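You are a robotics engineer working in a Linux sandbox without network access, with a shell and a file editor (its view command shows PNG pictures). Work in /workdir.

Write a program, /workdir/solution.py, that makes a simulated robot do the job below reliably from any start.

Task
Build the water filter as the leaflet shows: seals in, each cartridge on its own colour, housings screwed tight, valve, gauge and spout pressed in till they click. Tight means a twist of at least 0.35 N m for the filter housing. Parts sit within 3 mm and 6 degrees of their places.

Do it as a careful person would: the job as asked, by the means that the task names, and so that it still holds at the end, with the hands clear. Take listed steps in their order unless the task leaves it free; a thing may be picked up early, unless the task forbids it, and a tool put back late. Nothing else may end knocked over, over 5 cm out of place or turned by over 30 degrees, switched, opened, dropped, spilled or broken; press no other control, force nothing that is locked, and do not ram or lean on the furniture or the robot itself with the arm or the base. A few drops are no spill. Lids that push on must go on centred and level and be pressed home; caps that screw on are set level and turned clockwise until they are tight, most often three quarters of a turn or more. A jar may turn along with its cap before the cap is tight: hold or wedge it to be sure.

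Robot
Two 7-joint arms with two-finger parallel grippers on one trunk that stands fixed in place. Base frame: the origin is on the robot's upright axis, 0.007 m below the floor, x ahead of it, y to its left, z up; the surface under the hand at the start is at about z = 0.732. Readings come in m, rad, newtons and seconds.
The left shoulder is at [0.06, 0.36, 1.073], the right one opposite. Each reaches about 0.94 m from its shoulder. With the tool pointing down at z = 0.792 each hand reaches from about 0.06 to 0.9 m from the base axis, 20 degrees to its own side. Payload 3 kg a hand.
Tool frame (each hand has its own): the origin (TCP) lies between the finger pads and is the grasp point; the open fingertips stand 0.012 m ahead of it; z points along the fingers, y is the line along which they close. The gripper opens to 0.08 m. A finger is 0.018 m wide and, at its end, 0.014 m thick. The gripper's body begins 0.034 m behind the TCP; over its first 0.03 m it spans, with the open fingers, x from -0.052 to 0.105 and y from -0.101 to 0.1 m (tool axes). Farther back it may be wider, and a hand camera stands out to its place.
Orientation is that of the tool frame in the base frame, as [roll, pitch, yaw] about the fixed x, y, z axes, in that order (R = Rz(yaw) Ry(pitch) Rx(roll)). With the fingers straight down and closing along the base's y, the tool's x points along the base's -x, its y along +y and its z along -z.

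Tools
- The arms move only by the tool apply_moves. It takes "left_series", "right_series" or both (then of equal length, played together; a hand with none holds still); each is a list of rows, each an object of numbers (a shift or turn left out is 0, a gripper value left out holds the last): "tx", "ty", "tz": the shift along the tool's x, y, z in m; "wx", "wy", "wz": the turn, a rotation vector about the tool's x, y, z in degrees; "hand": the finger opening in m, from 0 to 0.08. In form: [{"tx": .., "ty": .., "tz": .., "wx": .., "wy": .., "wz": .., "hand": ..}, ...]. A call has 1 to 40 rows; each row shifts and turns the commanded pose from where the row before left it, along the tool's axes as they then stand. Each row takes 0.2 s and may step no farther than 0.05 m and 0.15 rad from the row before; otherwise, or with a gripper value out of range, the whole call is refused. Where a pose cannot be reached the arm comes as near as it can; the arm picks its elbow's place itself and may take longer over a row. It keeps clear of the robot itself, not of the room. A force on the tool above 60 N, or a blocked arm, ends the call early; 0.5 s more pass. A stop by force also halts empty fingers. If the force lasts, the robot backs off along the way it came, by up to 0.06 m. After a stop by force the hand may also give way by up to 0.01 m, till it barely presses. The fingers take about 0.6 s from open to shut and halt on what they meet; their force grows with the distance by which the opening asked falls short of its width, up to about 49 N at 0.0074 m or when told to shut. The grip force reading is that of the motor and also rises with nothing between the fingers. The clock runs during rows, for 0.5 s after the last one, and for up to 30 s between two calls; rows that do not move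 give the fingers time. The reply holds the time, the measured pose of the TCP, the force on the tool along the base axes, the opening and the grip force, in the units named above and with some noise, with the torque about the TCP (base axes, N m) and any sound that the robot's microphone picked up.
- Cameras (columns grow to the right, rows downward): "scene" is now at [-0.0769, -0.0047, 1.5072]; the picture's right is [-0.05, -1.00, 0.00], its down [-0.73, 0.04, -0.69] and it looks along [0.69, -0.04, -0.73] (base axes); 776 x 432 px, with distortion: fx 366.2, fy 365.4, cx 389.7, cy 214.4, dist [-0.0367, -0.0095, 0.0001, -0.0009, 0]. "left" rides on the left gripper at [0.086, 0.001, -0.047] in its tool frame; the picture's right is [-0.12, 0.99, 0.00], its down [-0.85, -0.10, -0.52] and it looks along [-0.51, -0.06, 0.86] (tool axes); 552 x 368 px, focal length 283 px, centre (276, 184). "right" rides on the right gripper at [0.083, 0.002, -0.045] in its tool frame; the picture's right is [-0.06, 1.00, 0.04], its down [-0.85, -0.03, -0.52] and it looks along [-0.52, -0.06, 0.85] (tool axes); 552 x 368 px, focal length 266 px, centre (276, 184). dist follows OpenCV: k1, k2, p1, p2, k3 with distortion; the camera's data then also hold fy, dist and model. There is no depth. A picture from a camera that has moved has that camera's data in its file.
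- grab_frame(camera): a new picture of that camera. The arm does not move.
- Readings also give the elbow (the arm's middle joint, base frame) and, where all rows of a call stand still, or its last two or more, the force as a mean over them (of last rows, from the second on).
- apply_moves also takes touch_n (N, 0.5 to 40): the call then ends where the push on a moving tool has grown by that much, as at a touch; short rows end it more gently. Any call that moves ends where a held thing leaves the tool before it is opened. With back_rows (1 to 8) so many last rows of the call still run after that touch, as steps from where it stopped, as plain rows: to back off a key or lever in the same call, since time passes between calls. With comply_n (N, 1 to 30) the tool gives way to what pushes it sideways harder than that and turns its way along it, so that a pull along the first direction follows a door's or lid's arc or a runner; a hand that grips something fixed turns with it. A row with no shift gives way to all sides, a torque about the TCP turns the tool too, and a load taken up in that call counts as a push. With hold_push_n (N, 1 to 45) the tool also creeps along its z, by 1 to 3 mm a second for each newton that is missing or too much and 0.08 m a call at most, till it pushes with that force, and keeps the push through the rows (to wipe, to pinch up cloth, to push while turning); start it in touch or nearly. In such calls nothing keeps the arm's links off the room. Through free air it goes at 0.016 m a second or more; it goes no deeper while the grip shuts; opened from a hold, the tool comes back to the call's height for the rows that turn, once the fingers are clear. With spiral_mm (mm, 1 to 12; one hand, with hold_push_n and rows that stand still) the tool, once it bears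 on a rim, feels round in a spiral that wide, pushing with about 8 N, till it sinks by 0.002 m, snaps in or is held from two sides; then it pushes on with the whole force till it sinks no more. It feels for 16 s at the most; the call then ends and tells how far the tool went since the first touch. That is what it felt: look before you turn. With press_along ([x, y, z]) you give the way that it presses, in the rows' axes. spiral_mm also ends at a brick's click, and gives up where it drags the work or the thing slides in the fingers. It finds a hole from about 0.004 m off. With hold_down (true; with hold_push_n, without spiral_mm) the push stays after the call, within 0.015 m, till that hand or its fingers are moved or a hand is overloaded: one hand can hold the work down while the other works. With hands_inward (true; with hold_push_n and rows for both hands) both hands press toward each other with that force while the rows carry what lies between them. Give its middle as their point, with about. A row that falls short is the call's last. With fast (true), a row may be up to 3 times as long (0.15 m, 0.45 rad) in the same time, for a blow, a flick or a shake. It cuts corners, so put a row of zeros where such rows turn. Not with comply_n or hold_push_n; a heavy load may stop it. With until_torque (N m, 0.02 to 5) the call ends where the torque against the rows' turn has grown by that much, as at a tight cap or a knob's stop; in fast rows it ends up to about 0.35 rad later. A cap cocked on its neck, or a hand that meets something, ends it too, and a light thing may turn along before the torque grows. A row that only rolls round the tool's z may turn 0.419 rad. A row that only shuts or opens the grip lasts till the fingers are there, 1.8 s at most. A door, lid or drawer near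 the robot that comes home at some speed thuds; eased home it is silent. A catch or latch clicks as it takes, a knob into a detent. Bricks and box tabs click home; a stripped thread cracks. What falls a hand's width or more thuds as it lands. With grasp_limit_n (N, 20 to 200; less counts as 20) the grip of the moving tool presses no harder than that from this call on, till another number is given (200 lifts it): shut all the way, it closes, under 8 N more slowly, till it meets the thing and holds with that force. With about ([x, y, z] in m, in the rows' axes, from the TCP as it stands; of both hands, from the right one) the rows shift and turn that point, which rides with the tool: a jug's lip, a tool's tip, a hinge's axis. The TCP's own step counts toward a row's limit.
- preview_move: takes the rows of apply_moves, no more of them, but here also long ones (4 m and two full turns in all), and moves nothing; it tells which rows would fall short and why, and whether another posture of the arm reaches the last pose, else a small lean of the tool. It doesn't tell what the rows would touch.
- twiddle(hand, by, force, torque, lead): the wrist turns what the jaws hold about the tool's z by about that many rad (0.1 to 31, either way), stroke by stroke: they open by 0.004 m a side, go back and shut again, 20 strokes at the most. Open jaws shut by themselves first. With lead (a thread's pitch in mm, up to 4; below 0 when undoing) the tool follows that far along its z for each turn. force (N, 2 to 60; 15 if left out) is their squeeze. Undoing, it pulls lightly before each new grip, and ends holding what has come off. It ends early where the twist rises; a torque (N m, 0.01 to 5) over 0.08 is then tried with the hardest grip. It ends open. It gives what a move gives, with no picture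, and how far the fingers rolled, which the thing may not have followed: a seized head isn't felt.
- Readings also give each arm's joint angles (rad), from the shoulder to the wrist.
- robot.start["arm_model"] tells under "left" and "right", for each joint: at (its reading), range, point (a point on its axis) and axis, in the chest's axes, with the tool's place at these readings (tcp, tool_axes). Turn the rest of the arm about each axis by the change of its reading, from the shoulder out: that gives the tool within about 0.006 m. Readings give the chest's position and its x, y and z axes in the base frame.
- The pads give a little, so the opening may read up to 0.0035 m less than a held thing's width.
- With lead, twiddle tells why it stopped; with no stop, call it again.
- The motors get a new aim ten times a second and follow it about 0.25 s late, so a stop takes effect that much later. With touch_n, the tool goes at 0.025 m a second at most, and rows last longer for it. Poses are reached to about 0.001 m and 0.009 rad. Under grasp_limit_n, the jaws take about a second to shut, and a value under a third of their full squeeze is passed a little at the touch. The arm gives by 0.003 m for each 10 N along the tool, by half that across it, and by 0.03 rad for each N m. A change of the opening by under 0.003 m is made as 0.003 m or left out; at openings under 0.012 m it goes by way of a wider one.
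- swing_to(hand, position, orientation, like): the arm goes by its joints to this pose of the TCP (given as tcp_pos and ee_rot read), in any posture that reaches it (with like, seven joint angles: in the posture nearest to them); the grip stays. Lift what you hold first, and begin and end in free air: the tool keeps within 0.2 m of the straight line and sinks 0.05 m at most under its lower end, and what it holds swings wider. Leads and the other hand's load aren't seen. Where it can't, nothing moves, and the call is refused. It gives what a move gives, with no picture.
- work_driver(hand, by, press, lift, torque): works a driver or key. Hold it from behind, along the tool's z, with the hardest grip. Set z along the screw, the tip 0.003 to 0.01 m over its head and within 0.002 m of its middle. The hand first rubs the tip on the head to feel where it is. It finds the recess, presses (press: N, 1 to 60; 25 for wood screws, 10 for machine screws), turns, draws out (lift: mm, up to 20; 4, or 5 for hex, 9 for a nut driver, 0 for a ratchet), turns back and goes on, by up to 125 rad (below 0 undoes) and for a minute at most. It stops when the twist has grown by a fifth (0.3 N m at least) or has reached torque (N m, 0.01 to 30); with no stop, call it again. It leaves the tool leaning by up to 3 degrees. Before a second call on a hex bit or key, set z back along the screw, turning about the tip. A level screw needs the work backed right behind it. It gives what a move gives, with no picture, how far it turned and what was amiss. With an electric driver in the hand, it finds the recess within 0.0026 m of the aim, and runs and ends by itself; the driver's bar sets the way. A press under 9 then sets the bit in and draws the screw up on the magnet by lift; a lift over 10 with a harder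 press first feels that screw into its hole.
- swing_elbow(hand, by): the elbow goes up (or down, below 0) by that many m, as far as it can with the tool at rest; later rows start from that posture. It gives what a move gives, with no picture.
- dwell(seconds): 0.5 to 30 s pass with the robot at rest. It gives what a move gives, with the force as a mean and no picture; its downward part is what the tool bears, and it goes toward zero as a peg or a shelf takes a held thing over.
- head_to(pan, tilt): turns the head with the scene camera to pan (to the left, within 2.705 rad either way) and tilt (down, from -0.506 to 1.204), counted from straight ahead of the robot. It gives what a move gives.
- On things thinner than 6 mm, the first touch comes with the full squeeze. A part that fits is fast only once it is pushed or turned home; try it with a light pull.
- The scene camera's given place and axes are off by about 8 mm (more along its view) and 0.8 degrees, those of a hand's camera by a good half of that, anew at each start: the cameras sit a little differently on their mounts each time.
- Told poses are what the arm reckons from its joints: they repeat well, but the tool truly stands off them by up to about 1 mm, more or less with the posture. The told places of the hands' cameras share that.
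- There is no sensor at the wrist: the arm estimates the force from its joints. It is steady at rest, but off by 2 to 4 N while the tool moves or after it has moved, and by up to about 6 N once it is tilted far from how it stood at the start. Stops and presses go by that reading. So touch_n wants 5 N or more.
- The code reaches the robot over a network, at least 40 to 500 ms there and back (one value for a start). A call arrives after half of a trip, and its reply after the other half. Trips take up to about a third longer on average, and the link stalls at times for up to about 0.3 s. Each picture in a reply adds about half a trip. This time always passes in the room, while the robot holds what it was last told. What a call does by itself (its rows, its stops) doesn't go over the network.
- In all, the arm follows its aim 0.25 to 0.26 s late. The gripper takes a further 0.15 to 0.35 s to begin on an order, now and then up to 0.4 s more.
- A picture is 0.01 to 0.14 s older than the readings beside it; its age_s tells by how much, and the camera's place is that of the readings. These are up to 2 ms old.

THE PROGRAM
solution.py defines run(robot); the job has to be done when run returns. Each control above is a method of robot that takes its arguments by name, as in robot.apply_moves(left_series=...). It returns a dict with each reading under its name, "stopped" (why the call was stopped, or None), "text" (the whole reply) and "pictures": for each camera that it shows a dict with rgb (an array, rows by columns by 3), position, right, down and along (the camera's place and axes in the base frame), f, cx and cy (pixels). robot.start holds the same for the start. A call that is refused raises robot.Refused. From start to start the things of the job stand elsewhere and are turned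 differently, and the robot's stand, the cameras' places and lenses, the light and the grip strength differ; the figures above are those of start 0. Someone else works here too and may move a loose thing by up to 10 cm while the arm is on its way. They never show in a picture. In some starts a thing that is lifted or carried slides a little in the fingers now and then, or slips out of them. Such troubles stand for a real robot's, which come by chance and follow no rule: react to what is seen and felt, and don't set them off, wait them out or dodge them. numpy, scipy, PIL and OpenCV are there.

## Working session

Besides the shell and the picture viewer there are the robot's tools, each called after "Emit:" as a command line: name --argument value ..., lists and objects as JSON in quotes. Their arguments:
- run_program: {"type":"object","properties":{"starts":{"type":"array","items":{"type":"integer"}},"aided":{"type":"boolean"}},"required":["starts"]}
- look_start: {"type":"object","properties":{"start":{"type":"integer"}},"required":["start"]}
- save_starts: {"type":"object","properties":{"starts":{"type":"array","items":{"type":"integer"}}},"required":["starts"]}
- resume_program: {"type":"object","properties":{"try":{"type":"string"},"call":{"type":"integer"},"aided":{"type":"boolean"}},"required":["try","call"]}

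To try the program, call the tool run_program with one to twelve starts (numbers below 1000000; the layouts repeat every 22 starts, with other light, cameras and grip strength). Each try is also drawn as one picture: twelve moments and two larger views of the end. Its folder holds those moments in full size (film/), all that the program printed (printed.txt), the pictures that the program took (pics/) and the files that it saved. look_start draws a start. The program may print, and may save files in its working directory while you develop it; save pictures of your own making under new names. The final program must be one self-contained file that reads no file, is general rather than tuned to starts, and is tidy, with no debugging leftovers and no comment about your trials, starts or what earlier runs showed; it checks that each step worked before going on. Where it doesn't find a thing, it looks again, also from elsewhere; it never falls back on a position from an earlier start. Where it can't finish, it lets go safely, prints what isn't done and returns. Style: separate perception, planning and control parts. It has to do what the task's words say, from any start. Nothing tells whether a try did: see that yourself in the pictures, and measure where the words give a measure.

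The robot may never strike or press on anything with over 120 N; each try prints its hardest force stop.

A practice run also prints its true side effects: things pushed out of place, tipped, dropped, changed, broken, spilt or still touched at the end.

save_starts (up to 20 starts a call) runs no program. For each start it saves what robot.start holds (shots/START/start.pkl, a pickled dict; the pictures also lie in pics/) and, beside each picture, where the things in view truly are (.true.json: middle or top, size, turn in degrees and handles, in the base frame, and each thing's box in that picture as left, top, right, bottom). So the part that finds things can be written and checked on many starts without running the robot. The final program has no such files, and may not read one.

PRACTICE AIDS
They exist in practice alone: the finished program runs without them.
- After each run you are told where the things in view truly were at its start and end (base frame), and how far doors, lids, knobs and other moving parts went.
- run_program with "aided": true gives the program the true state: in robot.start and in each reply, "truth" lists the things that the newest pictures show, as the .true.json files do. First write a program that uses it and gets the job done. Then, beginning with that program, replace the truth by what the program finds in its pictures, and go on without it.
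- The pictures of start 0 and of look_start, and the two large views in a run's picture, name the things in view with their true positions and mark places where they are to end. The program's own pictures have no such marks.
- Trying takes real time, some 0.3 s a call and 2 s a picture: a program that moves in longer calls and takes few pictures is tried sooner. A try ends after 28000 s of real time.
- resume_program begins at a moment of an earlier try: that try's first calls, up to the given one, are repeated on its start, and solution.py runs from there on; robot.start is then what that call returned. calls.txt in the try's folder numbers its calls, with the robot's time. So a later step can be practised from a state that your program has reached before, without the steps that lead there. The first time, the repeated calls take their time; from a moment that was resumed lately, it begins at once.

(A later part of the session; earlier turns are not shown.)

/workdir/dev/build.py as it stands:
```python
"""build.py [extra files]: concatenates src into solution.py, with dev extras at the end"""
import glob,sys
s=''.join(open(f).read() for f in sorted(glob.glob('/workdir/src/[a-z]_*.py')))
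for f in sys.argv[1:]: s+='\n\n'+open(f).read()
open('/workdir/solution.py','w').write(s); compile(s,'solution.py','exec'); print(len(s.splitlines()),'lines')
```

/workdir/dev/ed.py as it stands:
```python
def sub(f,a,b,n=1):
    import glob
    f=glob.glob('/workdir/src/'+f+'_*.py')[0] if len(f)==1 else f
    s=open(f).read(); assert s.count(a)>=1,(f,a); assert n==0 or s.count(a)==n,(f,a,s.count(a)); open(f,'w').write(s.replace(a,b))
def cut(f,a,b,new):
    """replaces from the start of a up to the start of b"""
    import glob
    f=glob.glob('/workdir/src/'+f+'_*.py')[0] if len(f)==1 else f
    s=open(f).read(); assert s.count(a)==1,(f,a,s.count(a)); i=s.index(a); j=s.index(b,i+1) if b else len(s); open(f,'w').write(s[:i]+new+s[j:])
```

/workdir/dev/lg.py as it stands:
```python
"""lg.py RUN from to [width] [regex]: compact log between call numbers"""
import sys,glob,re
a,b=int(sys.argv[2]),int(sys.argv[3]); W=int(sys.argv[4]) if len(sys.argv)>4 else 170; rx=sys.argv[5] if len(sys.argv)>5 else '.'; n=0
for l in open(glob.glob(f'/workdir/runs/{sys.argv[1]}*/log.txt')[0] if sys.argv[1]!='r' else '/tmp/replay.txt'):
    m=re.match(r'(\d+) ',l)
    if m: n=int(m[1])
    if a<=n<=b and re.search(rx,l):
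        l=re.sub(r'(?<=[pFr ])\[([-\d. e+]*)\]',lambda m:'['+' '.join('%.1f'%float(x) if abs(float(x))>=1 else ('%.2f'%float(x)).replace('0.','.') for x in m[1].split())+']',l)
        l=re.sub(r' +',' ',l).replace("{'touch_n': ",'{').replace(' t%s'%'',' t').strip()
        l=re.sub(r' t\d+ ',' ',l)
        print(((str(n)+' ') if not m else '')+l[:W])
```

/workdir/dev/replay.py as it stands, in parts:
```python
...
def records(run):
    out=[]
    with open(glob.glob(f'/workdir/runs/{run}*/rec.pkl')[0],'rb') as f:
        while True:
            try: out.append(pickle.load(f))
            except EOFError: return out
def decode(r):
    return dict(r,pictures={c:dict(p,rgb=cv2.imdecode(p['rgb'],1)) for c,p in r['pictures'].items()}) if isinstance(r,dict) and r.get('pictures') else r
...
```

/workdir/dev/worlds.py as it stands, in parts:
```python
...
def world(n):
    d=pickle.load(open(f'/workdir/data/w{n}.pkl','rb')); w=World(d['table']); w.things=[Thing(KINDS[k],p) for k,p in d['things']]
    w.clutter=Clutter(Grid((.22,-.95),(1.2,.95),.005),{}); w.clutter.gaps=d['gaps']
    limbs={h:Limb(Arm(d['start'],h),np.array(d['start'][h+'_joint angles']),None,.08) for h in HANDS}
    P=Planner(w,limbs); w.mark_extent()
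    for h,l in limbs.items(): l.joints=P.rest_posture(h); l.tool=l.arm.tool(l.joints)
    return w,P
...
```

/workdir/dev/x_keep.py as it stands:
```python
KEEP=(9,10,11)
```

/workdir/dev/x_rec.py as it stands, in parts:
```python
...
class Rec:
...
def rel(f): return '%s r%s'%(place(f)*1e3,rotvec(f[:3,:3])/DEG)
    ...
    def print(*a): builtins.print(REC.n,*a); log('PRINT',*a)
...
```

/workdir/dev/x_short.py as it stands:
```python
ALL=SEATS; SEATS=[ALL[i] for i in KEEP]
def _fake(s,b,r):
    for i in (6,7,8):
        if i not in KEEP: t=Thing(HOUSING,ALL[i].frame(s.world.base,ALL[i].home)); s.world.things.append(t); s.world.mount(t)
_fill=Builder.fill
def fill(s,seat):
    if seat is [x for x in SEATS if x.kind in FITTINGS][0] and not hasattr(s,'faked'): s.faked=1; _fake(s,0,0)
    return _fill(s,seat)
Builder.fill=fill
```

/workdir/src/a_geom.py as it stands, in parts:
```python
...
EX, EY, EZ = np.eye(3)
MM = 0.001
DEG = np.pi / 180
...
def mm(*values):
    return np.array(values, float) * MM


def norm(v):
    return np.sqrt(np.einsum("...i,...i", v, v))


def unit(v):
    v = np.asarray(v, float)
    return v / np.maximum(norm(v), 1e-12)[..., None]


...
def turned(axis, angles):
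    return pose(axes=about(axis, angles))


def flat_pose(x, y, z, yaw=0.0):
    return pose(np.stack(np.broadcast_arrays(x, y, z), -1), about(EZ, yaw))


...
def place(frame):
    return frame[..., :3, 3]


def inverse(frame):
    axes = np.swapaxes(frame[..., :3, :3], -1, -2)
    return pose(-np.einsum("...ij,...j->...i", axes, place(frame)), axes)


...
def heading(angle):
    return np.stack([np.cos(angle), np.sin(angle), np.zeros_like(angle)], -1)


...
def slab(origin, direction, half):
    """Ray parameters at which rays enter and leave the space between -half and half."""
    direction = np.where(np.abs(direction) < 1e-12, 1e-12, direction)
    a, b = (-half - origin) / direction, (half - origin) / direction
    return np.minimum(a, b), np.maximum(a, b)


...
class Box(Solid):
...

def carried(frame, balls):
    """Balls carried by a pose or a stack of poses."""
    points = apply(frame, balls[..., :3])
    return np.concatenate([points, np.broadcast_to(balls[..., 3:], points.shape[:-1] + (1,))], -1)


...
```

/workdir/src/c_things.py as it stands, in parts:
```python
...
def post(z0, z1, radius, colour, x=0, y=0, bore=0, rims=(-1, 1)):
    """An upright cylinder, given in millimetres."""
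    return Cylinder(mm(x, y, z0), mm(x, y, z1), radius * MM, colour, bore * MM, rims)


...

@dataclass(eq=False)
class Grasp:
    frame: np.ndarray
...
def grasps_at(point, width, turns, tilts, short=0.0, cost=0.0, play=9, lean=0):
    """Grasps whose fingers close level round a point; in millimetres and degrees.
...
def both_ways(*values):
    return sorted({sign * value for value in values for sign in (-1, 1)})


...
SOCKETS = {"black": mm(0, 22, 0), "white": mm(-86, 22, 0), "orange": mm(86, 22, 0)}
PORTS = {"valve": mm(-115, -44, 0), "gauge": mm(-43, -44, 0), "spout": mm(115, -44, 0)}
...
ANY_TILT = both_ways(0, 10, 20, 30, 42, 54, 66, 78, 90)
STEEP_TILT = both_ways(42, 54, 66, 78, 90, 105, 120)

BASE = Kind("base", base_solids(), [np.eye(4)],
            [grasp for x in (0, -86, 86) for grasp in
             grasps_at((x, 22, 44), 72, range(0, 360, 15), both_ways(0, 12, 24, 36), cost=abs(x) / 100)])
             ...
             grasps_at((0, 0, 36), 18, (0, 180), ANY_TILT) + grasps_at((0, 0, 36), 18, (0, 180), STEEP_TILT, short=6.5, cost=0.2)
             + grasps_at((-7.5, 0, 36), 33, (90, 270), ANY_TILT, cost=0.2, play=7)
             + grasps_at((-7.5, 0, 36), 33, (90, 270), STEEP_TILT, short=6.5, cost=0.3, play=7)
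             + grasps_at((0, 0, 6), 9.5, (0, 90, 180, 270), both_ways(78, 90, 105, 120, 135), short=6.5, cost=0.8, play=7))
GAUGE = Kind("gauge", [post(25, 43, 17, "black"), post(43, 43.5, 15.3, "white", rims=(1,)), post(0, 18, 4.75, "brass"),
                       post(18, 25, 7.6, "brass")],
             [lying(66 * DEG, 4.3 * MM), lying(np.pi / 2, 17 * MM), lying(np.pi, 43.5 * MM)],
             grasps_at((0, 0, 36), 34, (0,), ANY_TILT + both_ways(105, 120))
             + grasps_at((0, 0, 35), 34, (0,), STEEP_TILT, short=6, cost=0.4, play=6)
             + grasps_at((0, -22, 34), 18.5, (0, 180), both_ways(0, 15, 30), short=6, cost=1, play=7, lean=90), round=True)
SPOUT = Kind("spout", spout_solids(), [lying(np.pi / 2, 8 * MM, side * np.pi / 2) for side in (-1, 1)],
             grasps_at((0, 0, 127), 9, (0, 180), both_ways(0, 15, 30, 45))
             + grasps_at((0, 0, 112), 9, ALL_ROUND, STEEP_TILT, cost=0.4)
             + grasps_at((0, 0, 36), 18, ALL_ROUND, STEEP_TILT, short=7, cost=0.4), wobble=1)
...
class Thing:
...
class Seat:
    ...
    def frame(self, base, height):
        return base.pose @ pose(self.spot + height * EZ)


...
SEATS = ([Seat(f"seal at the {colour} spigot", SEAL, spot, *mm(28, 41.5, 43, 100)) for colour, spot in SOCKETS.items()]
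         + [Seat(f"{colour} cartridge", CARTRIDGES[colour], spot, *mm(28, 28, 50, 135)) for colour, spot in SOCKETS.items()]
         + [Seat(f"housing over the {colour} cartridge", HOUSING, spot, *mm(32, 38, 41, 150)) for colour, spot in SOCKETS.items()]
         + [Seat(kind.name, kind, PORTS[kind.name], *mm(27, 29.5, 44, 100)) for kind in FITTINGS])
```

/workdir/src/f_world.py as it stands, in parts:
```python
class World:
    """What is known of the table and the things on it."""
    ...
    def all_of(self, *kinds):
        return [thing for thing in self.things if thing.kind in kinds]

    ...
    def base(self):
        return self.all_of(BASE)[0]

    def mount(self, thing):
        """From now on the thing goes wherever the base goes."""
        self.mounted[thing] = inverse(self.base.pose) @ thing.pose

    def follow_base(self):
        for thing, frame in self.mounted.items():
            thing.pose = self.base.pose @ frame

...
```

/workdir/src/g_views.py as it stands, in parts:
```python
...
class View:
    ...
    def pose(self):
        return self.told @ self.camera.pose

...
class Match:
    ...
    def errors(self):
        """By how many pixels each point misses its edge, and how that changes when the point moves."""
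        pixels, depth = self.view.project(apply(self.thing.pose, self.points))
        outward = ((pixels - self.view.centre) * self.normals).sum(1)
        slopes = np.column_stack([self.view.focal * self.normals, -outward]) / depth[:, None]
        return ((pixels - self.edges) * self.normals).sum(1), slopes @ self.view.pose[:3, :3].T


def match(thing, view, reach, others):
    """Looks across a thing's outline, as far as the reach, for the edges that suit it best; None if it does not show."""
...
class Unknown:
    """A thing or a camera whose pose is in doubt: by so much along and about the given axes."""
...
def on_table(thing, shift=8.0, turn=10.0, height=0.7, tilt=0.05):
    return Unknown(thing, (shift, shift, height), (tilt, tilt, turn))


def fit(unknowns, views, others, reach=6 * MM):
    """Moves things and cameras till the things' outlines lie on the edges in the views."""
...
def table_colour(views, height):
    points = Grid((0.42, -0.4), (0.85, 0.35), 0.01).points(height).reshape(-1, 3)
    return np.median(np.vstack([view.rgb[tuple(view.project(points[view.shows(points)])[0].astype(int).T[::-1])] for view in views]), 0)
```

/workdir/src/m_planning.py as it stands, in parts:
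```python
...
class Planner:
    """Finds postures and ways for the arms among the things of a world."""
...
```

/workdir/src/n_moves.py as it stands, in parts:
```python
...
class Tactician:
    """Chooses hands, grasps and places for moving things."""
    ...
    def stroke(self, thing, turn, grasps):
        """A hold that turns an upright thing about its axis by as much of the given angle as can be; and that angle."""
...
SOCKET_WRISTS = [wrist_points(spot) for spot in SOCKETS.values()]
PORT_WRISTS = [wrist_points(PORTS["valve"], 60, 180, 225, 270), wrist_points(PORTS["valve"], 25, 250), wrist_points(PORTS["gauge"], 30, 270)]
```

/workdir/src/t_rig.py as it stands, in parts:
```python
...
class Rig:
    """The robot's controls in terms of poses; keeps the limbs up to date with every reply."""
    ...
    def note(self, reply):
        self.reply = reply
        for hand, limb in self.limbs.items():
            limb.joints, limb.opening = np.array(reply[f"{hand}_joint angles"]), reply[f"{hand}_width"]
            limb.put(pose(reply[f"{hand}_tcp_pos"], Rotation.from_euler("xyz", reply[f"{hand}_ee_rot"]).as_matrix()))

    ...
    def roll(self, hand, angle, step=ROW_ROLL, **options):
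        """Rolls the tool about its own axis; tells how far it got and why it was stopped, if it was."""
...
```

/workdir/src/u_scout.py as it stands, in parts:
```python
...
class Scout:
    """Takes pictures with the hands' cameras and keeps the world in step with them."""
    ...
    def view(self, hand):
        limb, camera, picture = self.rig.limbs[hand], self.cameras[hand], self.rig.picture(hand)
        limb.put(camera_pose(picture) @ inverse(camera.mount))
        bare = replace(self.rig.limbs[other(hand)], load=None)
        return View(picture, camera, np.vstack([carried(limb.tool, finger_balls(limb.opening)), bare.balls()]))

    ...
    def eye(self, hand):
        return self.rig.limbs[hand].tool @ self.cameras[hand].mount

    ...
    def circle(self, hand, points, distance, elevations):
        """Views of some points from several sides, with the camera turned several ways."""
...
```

```bash
cd /workdir/dev && python - <<'E'
from ed import *
sub('c','''@dataclass(eq=False)
class Kind:''','''def valve_grasps(turns, tilts, **options):
    """Grasps between the end of the valve's outlet and the far side of its body."""
    result = []
    for turn in turns:
        across = heading((turn % 180 + 90) * DEG)
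        outlet, body = np.array([-24, 5.5 * np.sign(across[1].round(6)), 0]), -9 * across
        result += grasps_at((outlet + body) / 2 + 36 * EZ, (outlet - body) @ across, (turn,), tilts, play=7, **options)
    return result


@dataclass(eq=False)
class Kind:''')
sub('c','''             + grasps_at((-7.5, 0, 36), 33, (90, 270), ANY_TILT, cost=0.2, play=7)
             + grasps_at((-7.5, 0, 36), 33, (90, 270), STEEP_TILT, short=6.5, cost=0.3, play=7)
''','''             + valve_grasps((90, 270), ANY_TILT, cost=0.2) + valve_grasps((90, 270), STEEP_TILT, short=6.5, cost=0.3)
             + grasps_at((0, 0, 36), 18, both_ways(17, 163), SOME_TILT, cost=0.6)
             + valve_grasps(both_ways(45, 60, 75, 105, 120, 135), SOME_TILT, cost=0.9)
''')
sub('c','''STEEP_TILT = both''','''SOME_TILT = both_ways(20, 30, 42, 54, 66)
STEEP_TILT = both''')
E
cat > q5.py <<'E'
from worlds import *
for n in map(int,sys.argv[1:]):
    w,P=world(n); T=Tactician(P); done=[]
    def drag(handle,W,*a):
      for _ in range(2):
        h=T.drag(handle,W,*a)
        if h: w.base.pose=h.tools[-2]@inverse(h.tools[1])@w.base.pose; w.follow_base()
    drag(w.base,SOCKET_WRISTS,.77,.795)
    for seat in SEATS[:9]:
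        t=[t for t in w.all_of(seat.kind) if t not in w.mounted][0]; t.pose=seat.frame(w.base,seat.home); w.mount(t); done.append(t)
    drag(done[6],PORT_WRISTS,.73,.78)
    out=[]; t0=time.time()
    for seat in SEATS[9:]:
      t=w.all_of(seat.kind)[0]; out.append('|')
      for spin in (-165,165)[:1+(seat.kind is GAUGE)] if seat.kind is not SPOUT else (60,):
        tw=-spin*DEG; s=''
        while abs(tw)>.01:
            t.pose=seat.frame(w.base,seat.loose)@turned(EZ,-tw)
            try: h,a=T.stroke(t,tw,t.kind.grasps)
            except Failure: s+='X'; break
            tw-=a; s+='%s%.0f/%.0f,'%(h.hand[0],abs(a)/DEG,h.grasp.tilt/DEG)
        out.append(s)
      t.pose=seat.frame(w.base,seat.home); w.mount(t)
    print(n,*out,'t%.0f'%(time.time()-t0),flush=True)
E
export OMP_NUM_THREADS=1; (python q5.py 0 1 2 3 4 5 6 7 8 9 10 > /tmp/o1 &  python q5.py 11 12 13 14 15 16 17 18 19 20 21 >/tmp/o2; wait); cat /tmp/o1 /tmp/o2
```

```text
0 | l91/20,l74/30, | l46/30,l33/20,l47/42,l38/42, l46/30,l33/20,l34/30,l51/30, | r60/0, t22
1 | r91/20,r74/20, | r30/20,r38/20,r39/20,r58/30, r46/30,r33/20,r34/30,r51/30, | l60/0, t22
2 | l91/20,l74/30, | l30/20,l38/20,l39/20,l32/20,l26/20, l30/20,l38/20,l39/20,l32/20,l26/20, | r60/0, t26
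3 | r46/30,l48/30,r39/30,l32/30, | l46/30,l33/20,l47/30,l38/42, l46/30,l33/20,l34/30,l51/30, | l60/0, t24
4 | l91/30,l74/30, | r30/20,r38/20,r39/20,l58/30, r30/20,r38/20,r39/20,r58/30, | r60/0, t24
5 | l91/30,l74/30, | l30/20,l54/30,l45/20,l37/20, l46/30,l33/20,l34/30,l51/30, | r60/0, t22
6 | l91/30,l74/30, | l30/20,l54/30,l45/20,l37/20, l46/30,l33/20,l34/30,l51/30, | r60/0, t24
7 | r91/30,r74/30, | r46/30,r33/20,r34/30,r51/30, r46/30,r33/20,r34/30,r51/30, | X t24
8 | r91/30,r74/30, | r46/30,r33/20,r47/30,r38/42, r46/30,r33/20,r34/30,r51/30, | r45/45,r15/45, t24
9 | r91/30,r74/30, | r46/30,r33/20,r47/30,r38/20, r46/30,r33/20,r34/30,r51/30, | r60/0, t23
10 | r91/20,r74/20, | r30/20,r38/20,r39/20,r58/30, r30/20,r38/20,r39/20,r58/30, | r60/0, t24
11 | r91/20,r74/20, | r30/20,r38/20,r39/20,r58/30, r30/20,r38/20,r39/20,r58/30, | l60/0, t24
12 | l66/20,r28/20,l71/20, | l30/20,r38/20,l39/20,r32/20,r26/20, l30/20,l38/20,l27/20,l28/20,l32/20,l11/20, | l60/0, t32
13 | l91/20,l74/20, | l30/20,l38/20,l39/20,l32/20,l26/20, l30/20,l38/20,l39/20,l32/20,l26/20, | l60/15, t27
14 | r66/20,r40/20,r59/20, | r30/20,r38/20,r39/20,r32/20,r26/20, r30/20,r38/20,r39/20,r32/20,r26/20, | r60/0, t28
15 | r91/20,r74/20, | r30/20,r54/30,r45/20,r37/20, r46/30,r33/20,r34/30,r51/30, | l60/0, t22
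16 | r91/30,r74/30, | r46/30,r33/20,r47/30,r38/20, r46/30,r33/20,r34/30,r51/30, | r60/30, t23
17 | l91/20,l74/30, | l30/20,l38/20,l39/20,l58/30, r46/30,l33/20,r34/30,r51/42, | l60/0, t25
18 | r66/20,r40/20,r59/20, | r30/20,r38/20,l39/54,r58/30, r30/20,r38/20,r39/20,r58/30, | l60/0, t25
19 | r66/20,r28/30,r71/20, | r46/30,r33/20,r47/30,r38/42, r46/30,r33/20,r34/30,r51/30, | r60/45, t27
20 | l66/42,l74/42,r25/30, | r46/30,r33/20,r47/42,r38/42, r46/30,r33/20,r34/30,r51/30, | r60/30, t22
21 | r91/30,r74/30, | r46/30,r33/20,r47/42,r38/42, l46/30,l33/54,l34/30,l51/30, | r60/0, t21
```

```bash
cd /workdir && python dev/build.py dev/x_rec.py dev/x_keep.py dev/x_short.py
```

```text
2345 lines
```

Emit:
run_program --starts '[18]' --aided true

```text
start 18: the program ran to its end; ended at 417 s after 210 calls; force stops 0; side effects: filter valve is still touched; picture: runs/029_start18/film.png
truly, at the start (base frame, m): filter base middle [0.484, 0.163, 0.741], turned -17.0 degrees; red seal middle [0.716, 0.19, 0.732], turned -15.0 degrees; white sediment cartridge middle [0.594, 0.327, 0.766], turned 53.0 degrees; red seal middle [0.714, 0.105, 0.732], turned -22.0 degrees; black carbon cartridge middle [0.751, 0.28, 0.766], turned 26.0 degrees; red seal middle [0.708, 0.013, 0.732], turned -166.0 degrees; orange mineral cartridge middle [0.666, 0.326, 0.766], turned 112.0 degrees; filter housing middle [0.632, -0.047, 0.744], turned 70.0 degrees; filter housing middle [0.439, -0.257, 0.744], turned -77.0 degrees; filter housing middle [0.819, -0.105, 0.78], turned 152.0 degrees; inlet valve middle [0.425, -0.031, 0.724], turned -168.0 degrees; pressure gauge middle [0.741, -0.086, 0.729], turned -68.0 degrees; swan neck spout middle [0.746, -0.222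, 0.799], turned -90.0 degrees; fittings block middle [0.676, -0.191, 0.727], turned -90.0 degrees; cardamom cup middle [0.592, 0.399, 0.733], turned 51.0 degrees; chilli cup middle [0.68, 0.455, 0.733], turned -53.0 degrees
truly, at the end (base frame, m): filter base middle [0.485, 0.162, 0.741], turned -16.0 degrees; red seal middle [0.716, 0.19, 0.732], turned -15.0 degrees; white sediment cartridge middle [0.594, 0.327, 0.766], turned 53.0 degrees; red seal middle [0.714, 0.105, 0.732], turned -22.0 degrees; black carbon cartridge middle [0.751, 0.28, 0.766], turned 26.0 degrees; red seal middle [0.708, 0.013, 0.732], turned -166.0 degrees; orange mineral cartridge middle [0.666, 0.326, 0.766], turned 112.0 degrees; filter housing middle [0.632, -0.047, 0.744], turned 70.0 degrees; filter housing middle [0.439, -0.257, 0.744], turned -77.0 degrees; inlet valve middle [0.355, 0.154, 0.771], turned -16.0 degrees; cardamom cup middle [0.592, 0.399, 0.733], turned 51.0 degrees; seal rest middle [0.715, 0.101, 0.723], turned -93.0 degrees; mustard seed cup middle [0.583, 0.525, 0.733], turned -84.0 degrees; chilli cup middle [0.68, 0.455, 0.733], turned -53.0 degrees
53 valve: the valve is not where it was
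164 valve: the valve did not click
210 valve: the valve did not click
210 Traceback (most recent call last):
  File "solution.py", line 2329, in run
    try: _run(REC)
         ~~~~^^^^^
  File "solution.py", line 2273, in run
    Builder(robot).build()
    ~~~~~~~~~~~~~~~~~~~~^^
  File "solution.py", line 2263, in build
    self.attempt(seat)
    ~~~~~~~~~~~~^^^^^^
  File "solution.py", line 2258, in attempt
    raise Failure(f"the {seat.name} could not be fitted")
<run_path>.Failure: the valve could not be fitted

210 real 334 cpu 71
```

```bash
cd /workdir && python dev/lg.py 029 66 400 250 'rows|grip 0|refresh [vgs]|load|pick|stroke|PRINT|===' | head -90
```

```text
84 ===== valve
90 pick ['right tilt 66 w33 cost 6.3', None]
93 refresh valve moved [-1.1 1.3 -.33] 0.5deg sup 0.64 like 0.86 TE [.76 -2.3 -1.7] yaw -168.0 tilt 90
94 r rows2 {7.0} p[341.0 -55.7 731.9] F[1.0 -1.0 .10] T[0.24 0.16 0.24] w46.9
95 r grip 0 p[341.1 -55.5 732.1] F[1.1 -1.2 .10] T[0.25 0.17 0.24] w31.7
96 r rows5 p[341.5 -55.8 801.7] F[2.5 .80 -1.2] T[-0.14 0.07 -0.14] w31.7
100 load slid [-2.3 -.25 2.3] r[4.2 -.87 -2.5] in base [-115.0 -43.0 96.0] r[.65 -1.5 -160.1] sup [.64 .70 .56 .70] d [.22 .15] TE [.74 .75 -.19] yaw -176.0 tilt 2 | base 2 0.49 -0.04] yaw -17.0 tilt 0
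101 r rows3 {12.0} p[367.6 146.4 805.1] F[-1.2 -1.4 2.5] T[-0.02 -0.34 -0.17] w31.5
103 load slid [.19 .03 -.03] r[.82 .29 -.34] in base [-115.5 -43.8 49.0] r[-.33 .59 -164.0] sup [.70 .71 .56 .69] d [.22 .15] TE [.36 .54 -.21] yaw 180.0 tilt 1 | base 7 0.33 -0.35] yaw -17.0 tilt 0
104 r rows11 {7.0} p[367.9 147.0 789.5] F[-.60 -2.7 2.0] T[ 0.14 -0.27 0.05] w31.5
106 r rows2 p[361.6 92.3 812.3] F[-1.0 -.80 1.3] T[ 0.18 -0.09 -0.38] w41.6
110 refresh valve moved [-.51 .86 -6.9] 1.6deg sup 0.73 like 0.91 [-115.3 -43.7 27.4] r[.86 1.7 -162.8] TE [.60 -.76 1.6] yaw 179.0 tilt 0
110 stroke 1.14 of 2.84 right tilt 20 w18 cost 5.8
115 r rows2 {7.0} p[364.0 156.4 781.9] F[.80 -1.8 2.4] T[0.08 0.19 0.25] w25.5
116 r grip 0 p[364.0 156.4 782.1] F[.80 -1.2 2.6] T[0.03 0.18 0.25] w17.7
117 r rows9 p[362.6 156.5 782.1] F[-4.1 1.2 .50] T[ 0.32 0.17 -0.09] w17.7
119 r rows2 p[360.7 135.9 837.7] F[.10 .30 1.8] T[0.18 0.02 0.04] w25.5
123 refresh valve moved [-3.4 -2.4 .29] 7.0deg sup 0.64 like 0.68 [-115.0 -44.3 29.6] r[-.17 -.15 -91.3] TE [-.20 -.45 -.61] yaw -108.0 tilt 0
123 stroke 0.45 of 1.59 left tilt 54 w18 cost 5.3
131 l rows2 {7.0} p[360.5 151.8 782.6] F[1.9 -.40 1.1] T[-0.16 0.19 0.11] w25.8
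132 l grip 0 p[360.4 151.7 782.9] F[2.4 -.10 2.5] T[-0.26 0.16 0.19] w16.6
133 l rows4 p[360.5 151.7 782.9] F[4.7 1.2 2.4] T[-0.31 0.11 0.11] w16.3
135 l rows2 p[366.3 103.3 818.2] F[.70 1.8 1.0] T[-0.25 0.07 0.09] w26.5
138 refresh valve moved [-.12 -.06 -2.0] 0.7deg sup 0.69 like 0.92 [-115.9 -44.3 28.1] r[.43 .54 -65.5] TE [.40 .83 1.1] yaw -81.0 tilt 0
138 stroke 1.14 of 1.14 right tilt 20 w34 cost 4.0
145 r rows2 {7.0} p[362.0 160.8 781.5] F[-.40 -1.4 .20] T[0.29 0.02 0.19] w41.6
146 r grip 0 p[362.2 160.8 781.6] F[-.30 -1.3 .10] T[0.28 0.04 0.19] w32.4
147 r rows9 p[355.4 155.6 781.9] F[-3.5 -1.0 -.70] T[0.53 0.04 0.06] w32.4
149 r rows2 p[355.1 134.8 837.6] F[1.7 -.90 .20] T[0.23 0.01 0.14] w41.4
153 refresh valve moved [-2.5 -1.7 .40] 1.0deg sup 0.65 like 0.64 [-114.9 -43.7 29.4] r[.40 .66 .23] TE [-.06 -.45 -.55] yaw -16.0 tilt 0
153 stroke -0.00 of -0.00 right tilt 20 w33 cost 1.0
158 r rows2 {7.0} p[356.8 157.0 781.5] F[.30 -1.6 1.8] T[0.2 0.04 0.26] w41.4
159 r grip 0 p[356.8 157.2 781.9] F[-.10 -1.0 1.9] T[ 0.21 -0.11 0.25] w32.4
160 r rows1 p[356.9 157.1 782.0] F[1.2 -.90 1.8] T[0.14 0.04 0.33] w32.4
161 r rows3 {30.0} p[357.0 157.5 781.6] F[-1.7 -4.5 14.5] T[-0.03 0. 0.29] w32.4
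162 r rows1 {40.0} p[356.9 157.6 781.5] F[-2.8 -8.5 19.5] T[-0.13 -0.02 0.25] w32.4
163 r rows1 {40.0} p[356.8 157.8 781.4] F[-3.6 -10.8 25.6] T[-0.22 -0.03 0.23] w32.4
164 r rows1 {40.0} p[356.8 157.9 781.3] F[-4.6 -12.6 32.0] T[-0.29 -0.02 0.21] w32.4
164 PRINT valve: the valve did not click
166 r rows2 p[349.9 138.9 837.4] F[1.2 -1.2 -.10] T[ 0.34 0.13 -0.04] w41.4
196 ===== valve
199 refresh valve moved [-.47 1.3 -.91] 0.6deg sup 0.71 like 0.91 [-115.9 -44.3 28.3] r[-.02 1.1 -2.3] TE [.33 -.99 .48] yaw -18.0 tilt 0
199 stroke 0.04 of 0.04 right tilt 20 w33 cost 1.1
204 r rows2 {7.0} p[357.0 157.6 782.0] F[.70 -1.5 -.50] T[ 0.3 -0.01 0.2 ] w41.4
205 r grip 0 p[356.9 157.6 782.0] F[.70 -1.4 -.40] T[ 0.34 -0.02 0.18] w32.4
206 r rows1 p[357.1 157.6 782.0] F[-.20 -.90 1.3] T[ 0.26 -0.04 0.03] w32.4
207 r rows3 {30.0} p[356.9 157.8 781.7] F[-2.0 -3.8 14.1] T[ 0.04 -0.09 0.07] w32.4
208 r rows1 {40.0} p[356.8 157.9 781.6] F[-3.7 -8.6 21.2] T[-0.08 -0.06 0.02] w32.4
209 r rows1 {40.0} p[356.8 158.0 781.5] F[-4.0 -9.8 25.4] T[-0.13 -0.08 0. ] w32.4
210 r rows1 {40.0} p[356.5 158.2 781.5] F[-4.8 -11.6 31.3] T[-0.22 -0.1 -0.02] w32.4
210 PRINT valve: the valve did not click
210 PRINT Traceback (most recent call last):
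210 PRINT real 334 cpu 71
```

```bash
cd /workdir && grep -n -i 'heard\|snap\|click' runs/029*/log.txt | cut -c1-250; python dev/lg.py 029 50 56 250; python - <<'E'
import sys; sys.argv=['x','029']; __name__='x'
exec(open('/workdir/dev/replay.py').read())
R=records('029')
for i,(n,k,r) in enumerate(R):
    if n=='grab_frame' and i>100:
        for t in r.get('truth',[]):
            if 'valve' in t['name']: print(i,t['centre'][2],t['yaw'],end='; ')
print([t for t in R[153][2]['truth'] if 'valve' in t['name'] or 'base' in t['name']])
print(R[164][2]['text'][:1500])
E
```

```text
232:PRINT valve: the valve did not click
301:PRINT valve: the valve did not click
50 r grip 47 p[476.9 -6.7 848.3] F[-.40 1.9 -1.8] T[-0.02 0.02 0.04] w46.9
51 r swing p[455.8 -11.5 832.0] F[1.2 -1.8 -.80] T[ 0.17 -0.01 0.12] w46.9 q[ 0.04 0.68 0.84 2.02 -0.92 1.22 -3.1 ]
52 r swing p[418.1 3.1 786.5] F[.10 -.30 .90] T[ 0.02 -0.05 0.11] w46.9 q[-0.04 0.86 0.97 2.06 -1.12 1.23 -3.3 ]
53 pic right
53 refresh valve moved [.51 .56 -.00] 2.6deg sup 0.06 like 0.00 TE [-47.6 -22.3 -1.3] yaw -168.0 tilt 90
53 PRINT valve: the valve is not where it was
54 r swing p[479.2 -14.0 913.7] F[-.20 -.80 -2.0] T[-0.01 -0.02 0.16] w46.9 q[ 0.11 0.55 0.78 1.87 -0.66 1.41 -1.61]
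55 r swing p[456.6 13.8 979.6] F[.80 .20 .30] T[0.06 0.14 0. ] w46.9 q[ 0.24 0.5 0.61 1.67 -0.22 1.61 0.09]
56 pic right
102 0.793 180.0; 103 0.793 180.0; 107 0.772 179.0; 110 0.772 179.0; 114 0.772 179.0; 120 0.772 -108.0; 123 0.772 -108.0; 130 0.772 -108.0; 136 0.772 -81.0; 138 0.772 -81.0; 144 0.772 -81.0; 150 0.772 -16.0; 153 0.772 -16.0; 157 0.772 -16.0; 170 0.772 -18.0; 172 0.772 -18.0; 174 0.772 -18.0; 177 0.772 -18.0; 179 0.772 -18.0; 181 0.772 -18.0; 183 0.772 -18.0; 185 0.772 -18.0; 188 0.772 -18.0; 190 0.772 -18.0; 192 0.772 -18.0; 194 0.772 -18.0; 196 0.772 -18.0; 197 0.772 -18.0; 199 0.772 -18.0; 203 0.772 -18.0; [{'name': 'filter base', 'centre': [0.484, 0.162, 0.741], 'size': [0.27, 0.128, 0.05], 'yaw': -16.0, 'tilt': 0, 'foot_top_z': [0.716, 0.766]}, {'name': 'inlet valve', 'centre': [0.355, 0.154, 0.772], 'size': [0.033, 0.018, 0.053], 'yaw': -16.0, 'tilt': 0, 'foot_top_z': [0.745, 0.798]}]
t: 333.9
left_tcp_pos: [0.2999, 0.4998, 1.1574]
left_ee_rot: [3.14, -0.001, 3.14]
left_contact_force: [1.3, 2.8, 1.4]
left_ft_torque: [-0.39, 0.15, 0.03]
left_width: 0.0265
left_grip_force: 0.1
left_joint angles: [-0.26, -0.937, -0.187, 2.611, -0.154, 1.461, -0.356]
left_elbow: [-0.1441, 0.3221, 1.3249]
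right_tcp_pos: [0.3568, 0.1579, 0.7813]
right_ee_rot: [-3.131, 0.351, -1.866]
right_contact_force: [-4.6, -12.6, 32.0]
right_ft_torque: [-0.29, -0.02, 0.21]
right_width: 0.0324
right_grip_force: 66.7
right_joint angles: [0.789, 0.625, 0.18, 2.203, -0.417, -0.014, 0.061]
right_elbow: [0.226, -0.172, 1.282]
right joints allow a turn about the tool's z of: [3.316, -4.363]
chest position: [-0.0005, -0.0004, 1.073]
chest axes: [[1.0, 0.0, 0.0005], [0.0, 1.0, 0.0004], [-0.0005, -0.0004, 1.0]]
head pan, tilt: [-0.051, 0.869]
```

```bash
cd /workdir && python dev/lg.py 029 105 205 250 'refresh base'; OMP_NUM_THREADS=1 BASE=1 SPAN=.13 DRAW=114,130,144,157 python dev/replay.py 029 158 own | tail -1
```

```text
110 refresh base moved [.05 1.4 -1.3] 0.0deg sup 0.66 like 0.81 TE [.61 -1.1 .99] yaw -17.0 tilt 0
114 refresh base moved [3.8 .11 -.09] 0.0deg sup 0.62 like 0.72 TE [-3.2 -1.2 1.1] yaw -17.0 tilt 0
123 refresh base moved [-2.5 -1.2 .25] 0.6deg sup 0.62 like 0.82 TE [-.70 -.99 .83] yaw -17.0 tilt 0
130 refresh base moved [-1.2 -2.1 .29] 0.2deg sup 0.63 like 0.79 TE [.48 1.2 .54] yaw -17.0 tilt 0
138 refresh base moved [.83 .10 -.68] 0.1deg sup 0.64 like 0.78 TE [-.35 1.1 1.2] yaw -17.0 tilt 0
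144 refresh base moved [3.1 2.3 .01] 0.2deg sup 0.59 like 0.73 TE [-3.5 -1.2 1.2] yaw -17.0 tilt 0
153 refresh base moved [-2.9 -.69 .39] 0.4deg sup 0.62 like 0.77 TE [-.58 -.56 .82] yaw -16.0 tilt 0
157 refresh base moved [1.9 1.3 .12] 0.5deg sup 0.63 like 0.79 TE [-2.5 -1.8 .70] yaw -16.0 tilt 0
196 refresh base moved [-1.7 -2.4 .47] 0.4deg sup 0.57 like 0.62 TE [.25 -.43 .23] yaw -16.0 tilt 0
199 refresh base moved [.29 1.4 -.51] 0.1deg sup 0.77 like 0.70 TE [-.04 -1.8 .74] yaw -16.0 tilt 0
203 refresh base moved [1.4 1.1 .08] 0.6deg sup 0.62 like 0.82 TE [-1.4 -3.0 .65] yaw -16.0 tilt 0
159 end of record at 159: apply_moves
```

View /workdir/dev/a.png

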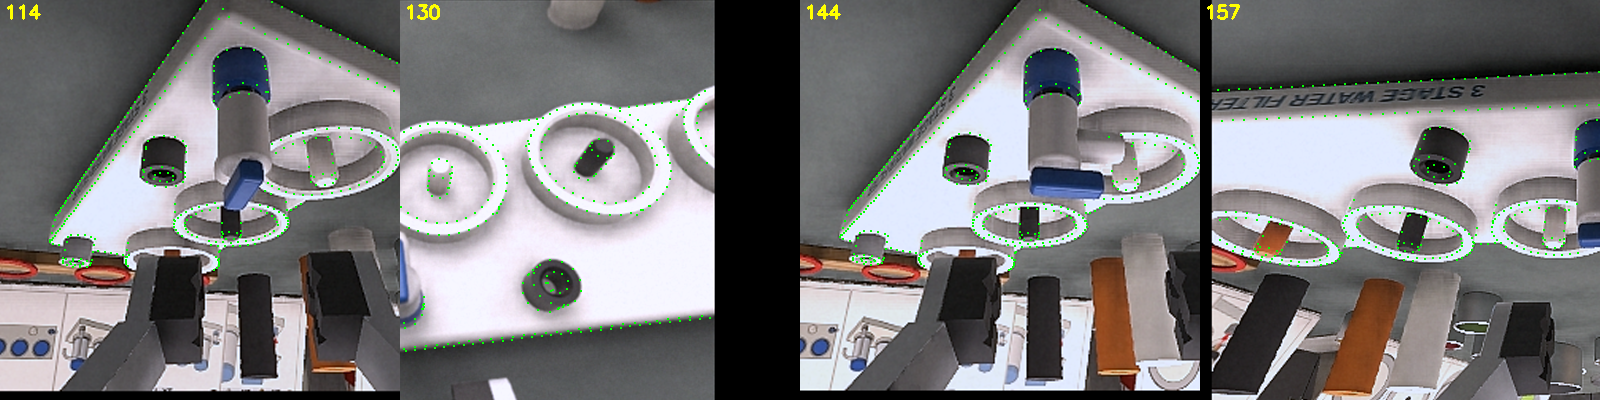

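```bash
cd /workdir/dev && cat > c3.py <<'E'
import sys; __name__='x'; A=sys.argv[1:]
exec(open('/workdir/dev/replay.py').read())
def views_of(run):
    R=records(run); start=decode(R[0][2])
    class Rb: pass
    rb=Rb(); rb.start=start; rig=Rig(rb); w=World(.73); sc=Scout(rig,Planner(w,rig.limbs),None); out={}
    for i,(n,k,r) in enumerate(R[1:],1):
        if isinstance(r,str): continue
        if n=='grab_frame':
            rig.picture=lambda c: decode(r)['pictures'][c]; v=sc.view(k['camera']); v.truth=r.get('truth',[]); v.hand=k['camera']; out[i]=v
        else: rig.note(r)
    for c in sc.cameras.values(): c.grey=table_colour([v for v in list(out.values())[:10] if v.camera is c],.725)
    return sc,out
def true_base(v):
    t=[t for t in v.truth if 'base' in t['name']]
    return t and flat_pose(*t[0]['centre'][:2],t[0]['foot_top_z'][0],t[0]['yaw']*DEG)
E
cat > c4.py <<'E'
exec(open('/workdir/dev/c3.py').read())
sc,V=views_of('029'); v=V[157]; base=Thing(BASE,true_base(v))
im=np.clip(v.rgb/v.camera.grey*80,0,255).astype(np.uint8)[...,::-1]; v=V[114]; im2=np.clip(v.rgb/v.camera.grey*80,0,255).astype(np.uint8)[...,::-1]
cv2.imwrite('a.png',cv2.resize(np.hstack([im[:260,200:],im2[:260,130:430]]),None,fx=2.4,fy=2.4,interpolation=cv2.INTER_CUBIC))
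E
python c4.py
```

```text
(no output)
```

View /workdir/dev/a.png

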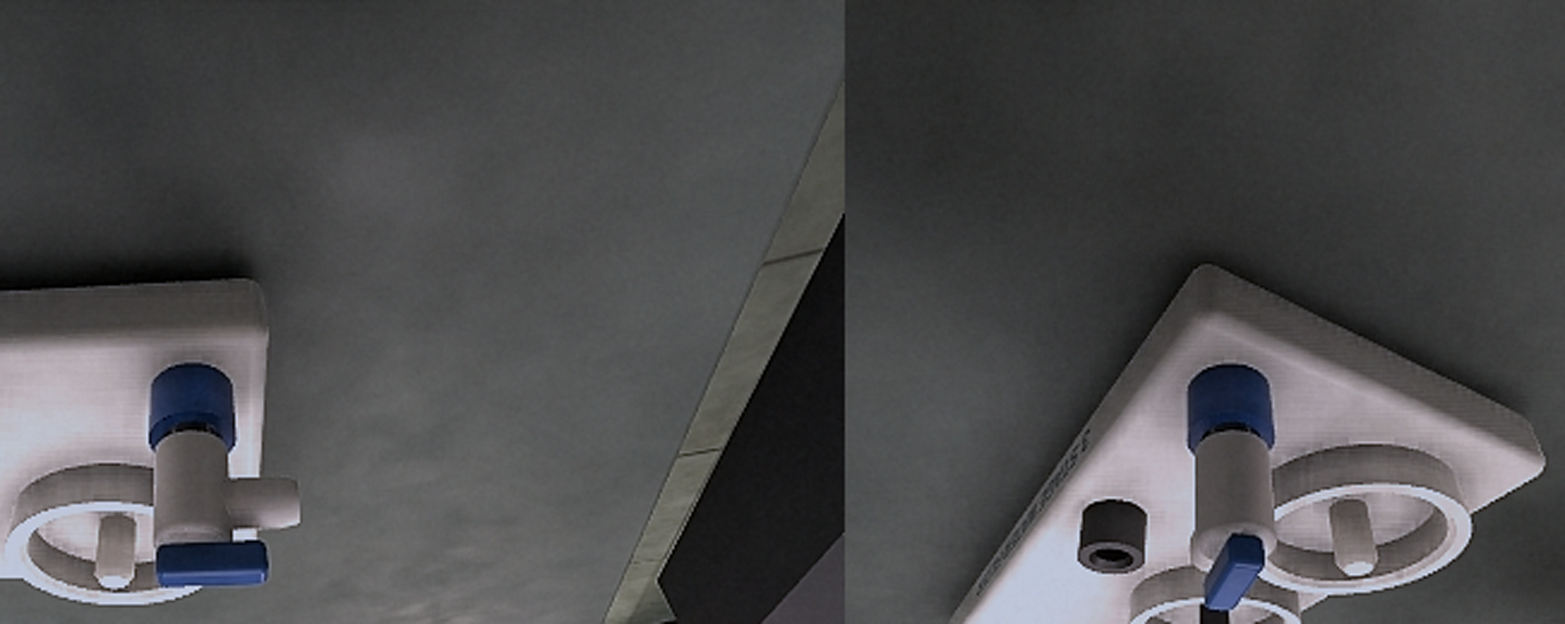

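```bash
cd /workdir/dev && python - <<'E'
from ed import *
sub('a','''def carried(frame, balls):''','''class RoundedBox(Box):
    FACETS = np.vstack([np.roll(heading(circle(12)[1:6]), axis, axis=1) for axis in range(3)])

    def __init__(self, low, high, radius, colour):
        super().__init__(low, high, colour)
        self.radius, self.core = radius, self.half - radius

    def hit(self, origin, direction):
        near, far = slab(origin @ self.FACETS.T, direction @ self.FACETS.T, np.abs(self.FACETS) @ self.core + self.radius)
        near, far = np.maximum(near.max(-1), 0), far.min(-1)
        return np.where(near < far, near, np.inf)

    def local_contour(self, eye, step):
        points, tangents = Box(-self.core, self.core, self.colour).local_contour(eye, step)
        outward, normals = np.sign(points) * (1 - tangents), unit(np.cross(tangents, points - eye))
        normals *= np.sign((normals * outward).sum(1, keepdims=True))
        grazed = (normals * outward).min(1) >= 0
        return (points + self.radius * normals)[grazed], tangents[grazed]


def carried(frame, balls):''')
E
cat > c4.py <<'E'
exec(open('/workdir/dev/c3.py').read())
sc,V=views_of('029'); B=BASE
def make(p):
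    hx,hy,z0,z1,r,ro,ri,zc,rp,zp,sy,py=p
    S=[RoundedBox(mm(-hx,-hy,z0),mm(hx,hy,z1),r*MM,'white')]
    for c,(x,y,_) in SOCKETS.items(): S+=[post(25,zc,ro,'white',x/MM,sy,bore=ri,rims=(1,)),post(25,47,6,c,x/MM,sy)]
    return Kind('base',S+[post(25,zp,rp,c,x/MM,py,bore=5) for c,(x,y,_) in zip(("blue", "black", "metal"), PORTS.values())],[np.eye(4)])
views=[v for i,v in V.items() if i<=114 and true_base(v) is not None and len(true_base(v)) and (i<45 or norm(place(v.pose)-place(true_base(v)))<.3)]; print(len(views))
base=Thing(BASE,true_base(views[-1]))
def cal(views,reach=3):
    fit([on_table(base,15,8,12,.1)]+[Unknown(c,30,3) for c in sc.cameras.values()],views,[base],reach*MM)
def score():
    a=b=0
    for v in views:
        m=match(base,v,1.5*MM,[base])
        if m: e=m.errors()[0]; w=m.strengths*m.lengths; a+=(w*np.exp(-.5*(e/.45)**2)).sum(); b+=w.sum()
    return a/b
def report():
    print([rel(c.pose) for c in sc.cameras.values()],rel(base.pose),'%.3f'%score())
    for i in (114,130,144,157,203):
        t=Thing(base.kind,true_base(V[i])); t.pose[2,3]=base.pose[2,3]; fit([on_table(t)],[V[i]],[t],4*MM); print(i,(place(t.pose)-place(true_base(V[i])))*1e3,end='')
    print()
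cal(views,15);cal(views,6);cal(views); report()
p=np.array([135.5,64.5,2.5,25,3,36,29.3,41,10.5,43,22,-44.]); base.kind=make(p); cal(views); best=score(); report()
for st in (1,.5,.25):
    for i in range(len(p)):
        for sg in (1,-1):
            k=0
            while k<4:
                q=p.copy(); q[i]+=sg*st; base.kind=make(q); cal(views,1.2); s=score()
                if s>best+.001: best,p=s,q; k+=1
                else: break
            if k: break
    base.kind=make(p); cal(views); print(p); report()
E
time OMP_NUM_THREADS=1 python c4.py
```

```text
30
['[ 2.39 -2.32 -0.88] r[ 0.11 -0.16  0.12]', '[ 1.63  2.84 -6.48] r[-0.23 -0.34  0.43]'] [483.71 163.45 716.77] r[ -0.09  -0.   -17.21] 0.475
114 [2.98 1.34 0.34]130 [ 0.29 -0.65  0.68]144 [3.15 1.35 0.48]157 [1.71 1.5  0.47]203 [-0.3   1.21  0.93]
['[ 2.87 -2.6  -1.93] r[ 0.05 -0.23  0.09]', '[ 1.79  3.19 -6.96] r[-0.19 -0.37  0.37]'] [483.68 163.3  717.37] r[ -0.04  -0.02 -17.23] 0.487
114 [1.97 1.31 1.07]130 [ 0.61 -0.76  1.63]144 [2.1  1.23 1.22]157 [1.7  1.58 1.04]203 [0.85 2.76 1.09]
[135.5  63.5   3.5  26.    3.   36.   31.3  41.   10.5  43.   22.  -44. ]
['[ 1.62 -2.55 -0.77] r[ 0.09 -0.08  0.15]', '[ 1.5   2.88 -6.45] r[-0.26 -0.32  0.37]'] [483.65 163.41 717.29] r[ -0.1   -0.01 -17.22] 0.609
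114 [0.63 0.54 1.17]130 [-0.01 -0.1   1.11]144 [1.1  0.39 1.24]157 [0.91 0.31 1.15]203 [0.   1.66 1.08]
[134.5  63.5   3.5  26.5   3.   36.   31.3  41.   11.   43.   22.  -44. ]
['[ 1.92 -2.82 -0.55] r[ 0.01 -0.12  0.16]', '[ 1.72  2.91 -6.51] r[-0.25 -0.36  0.36]'] [483.73 163.48 717.21] r[ -0.03  -0.04 -17.24] 0.670
114 [0.01 0.63 1.27]130 [-0.38 -0.26  1.11]144 [0.24 0.52 1.32]157 [0.5  0.25 1.3 ]203 [-0.48  1.6   1.26]
[134.5   63.5    3.5   26.5    3.25  36.    31.3   41.    10.75  43.    22.   -44.  ]
['[ 1.98 -2.72 -0.43] r[ 0.02 -0.14  0.15]', '[ 1.67  2.92 -6.51] r[-0.25 -0.35  0.36]'] [483.72 163.42 717.24] r[ -0.06  -0.04 -17.23] 0.674
114 [-0.16  0.56  1.39]130 [-0.46 -0.29  1.14]144 [0.06 0.44 1.45]157 [0.42 0.11 1.39]203 [-0.53  1.47  1.34]
real	0m36.015s
user	0m35.904s
sys	0m0.104s
```

```bash
cd /workdir/dev && python - <<'E'
s=open('c4.py').read()
s=s.replace('zp,sy,py=p','zp,sy,py,zs,rs,rb,gx=p').replace("post(25,47,6,c","post(z1,zs,rs,c").replace('post(25,','post(z1,').replace('bore=5)','bore=rb)').replace('c,x/MM,py','c,x/MM+gx*(c=="black"),py').replace('[135.5,64.5,2.5,25,3,36,29.3,41,10.5,43,22,-44.]','[135,64,4,28,4,36,31.3,42,11,44,22,-44.,48,6,5,0]').replace('(1,.5,.25)','(1,.5,.25,.25)')
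open('c4.py','w').write(s)
E
time OMP_NUM_THREADS=1 python c4.py | tail -14
```

```text
['[ 1.71 -3.06 -1.07] r[-0.01 -0.05  0.15]', '[ 1.79  2.61 -6.49] r[-0.29 -0.35  0.4 ]'] [483.78 163.61 716.13] r[ -0.02  -0.04 -17.26] 0.616
114 [ 0.4   0.85 -0.06]130 [-0.05 -0.32  0.36]144 [ 0.62  0.74 -0.01]157 [ 0.72  0.51 -0.09]203 [-0.2   1.81 -0.13]
[135.   63.    3.   28.    4.   36.   31.3  42.   11.   44.   22.  -44.   48.    6.    3.    0. ]
['[ 1.32 -2.46 -1.26] r[ 0.08 -0.04  0.09]', '[ 1.6   3.1  -6.65] r[-0.23 -0.34  0.33]'] [483.6  163.3  716.48] r[ -0.06  -0.02 -17.21] 0.635
114 [-0.28  0.5   0.56]130 [-0.53 -0.43  0.75]144 [0.06 0.38 0.59]157 [0.77 0.47 0.35]203 [-0.16  1.79  0.31]
[134.5  63.5   4.   28.    4.   36.   31.3  42.   11.   44.   22.  -44.   47.5   6.    3.    0. ]
['[ 2.04 -2.71 -0.47] r[ 0.01 -0.14  0.15]', '[ 1.73  2.94 -6.51] r[-0.25 -0.36  0.36]'] [483.7  163.39 716.29] r[ -0.08  -0.04 -17.24] 0.685
114 [-0.13  0.58  0.37]130 [-0.35 -0.27  0.05]144 [0.08 0.47 0.42]157 [0.41 0.16 0.39]203 [-0.52  1.52  0.33]
[134.5   63.5    4.    28.     4.    36.    31.3   42.    10.75  44.    22.   -44.    47.5    6.25   3.     0.  ]
['[ 1.99 -2.7  -0.47] r[ 0.02 -0.14  0.15]', '[ 1.65  2.9  -6.53] r[-0.26 -0.35  0.36]'] [483.7  163.4  716.28] r[ -0.06  -0.04 -17.23] 0.694
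114 [-0.2   0.54  0.4 ]130 [-0.44 -0.32  0.17]144 [0.02 0.43 0.44]157 [0.43 0.11 0.38]203 [-0.51  1.46  0.33]
[134.5   63.5    4.    28.     4.    36.    31.3   42.    10.75  44.    22.   -44.    47.25   6.25   3.     0.  ]
['[ 1.99 -2.7  -0.47] r[ 0.02 -0.14  0.15]', '[ 1.65  2.91 -6.53] r[-0.26 -0.35  0.36]'] [483.7  163.4  716.28] r[ -0.06  -0.05 -17.23] 0.694
114 [-0.2   0.54  0.4 ]130 [-0.44 -0.32  0.17]144 [0.02 0.43 0.44]157 [0.43 0.12 0.37]203 [-0.51  1.46  0.33]
real	1m2.704s
user	1m2.591s
sys	0m0.104s
```

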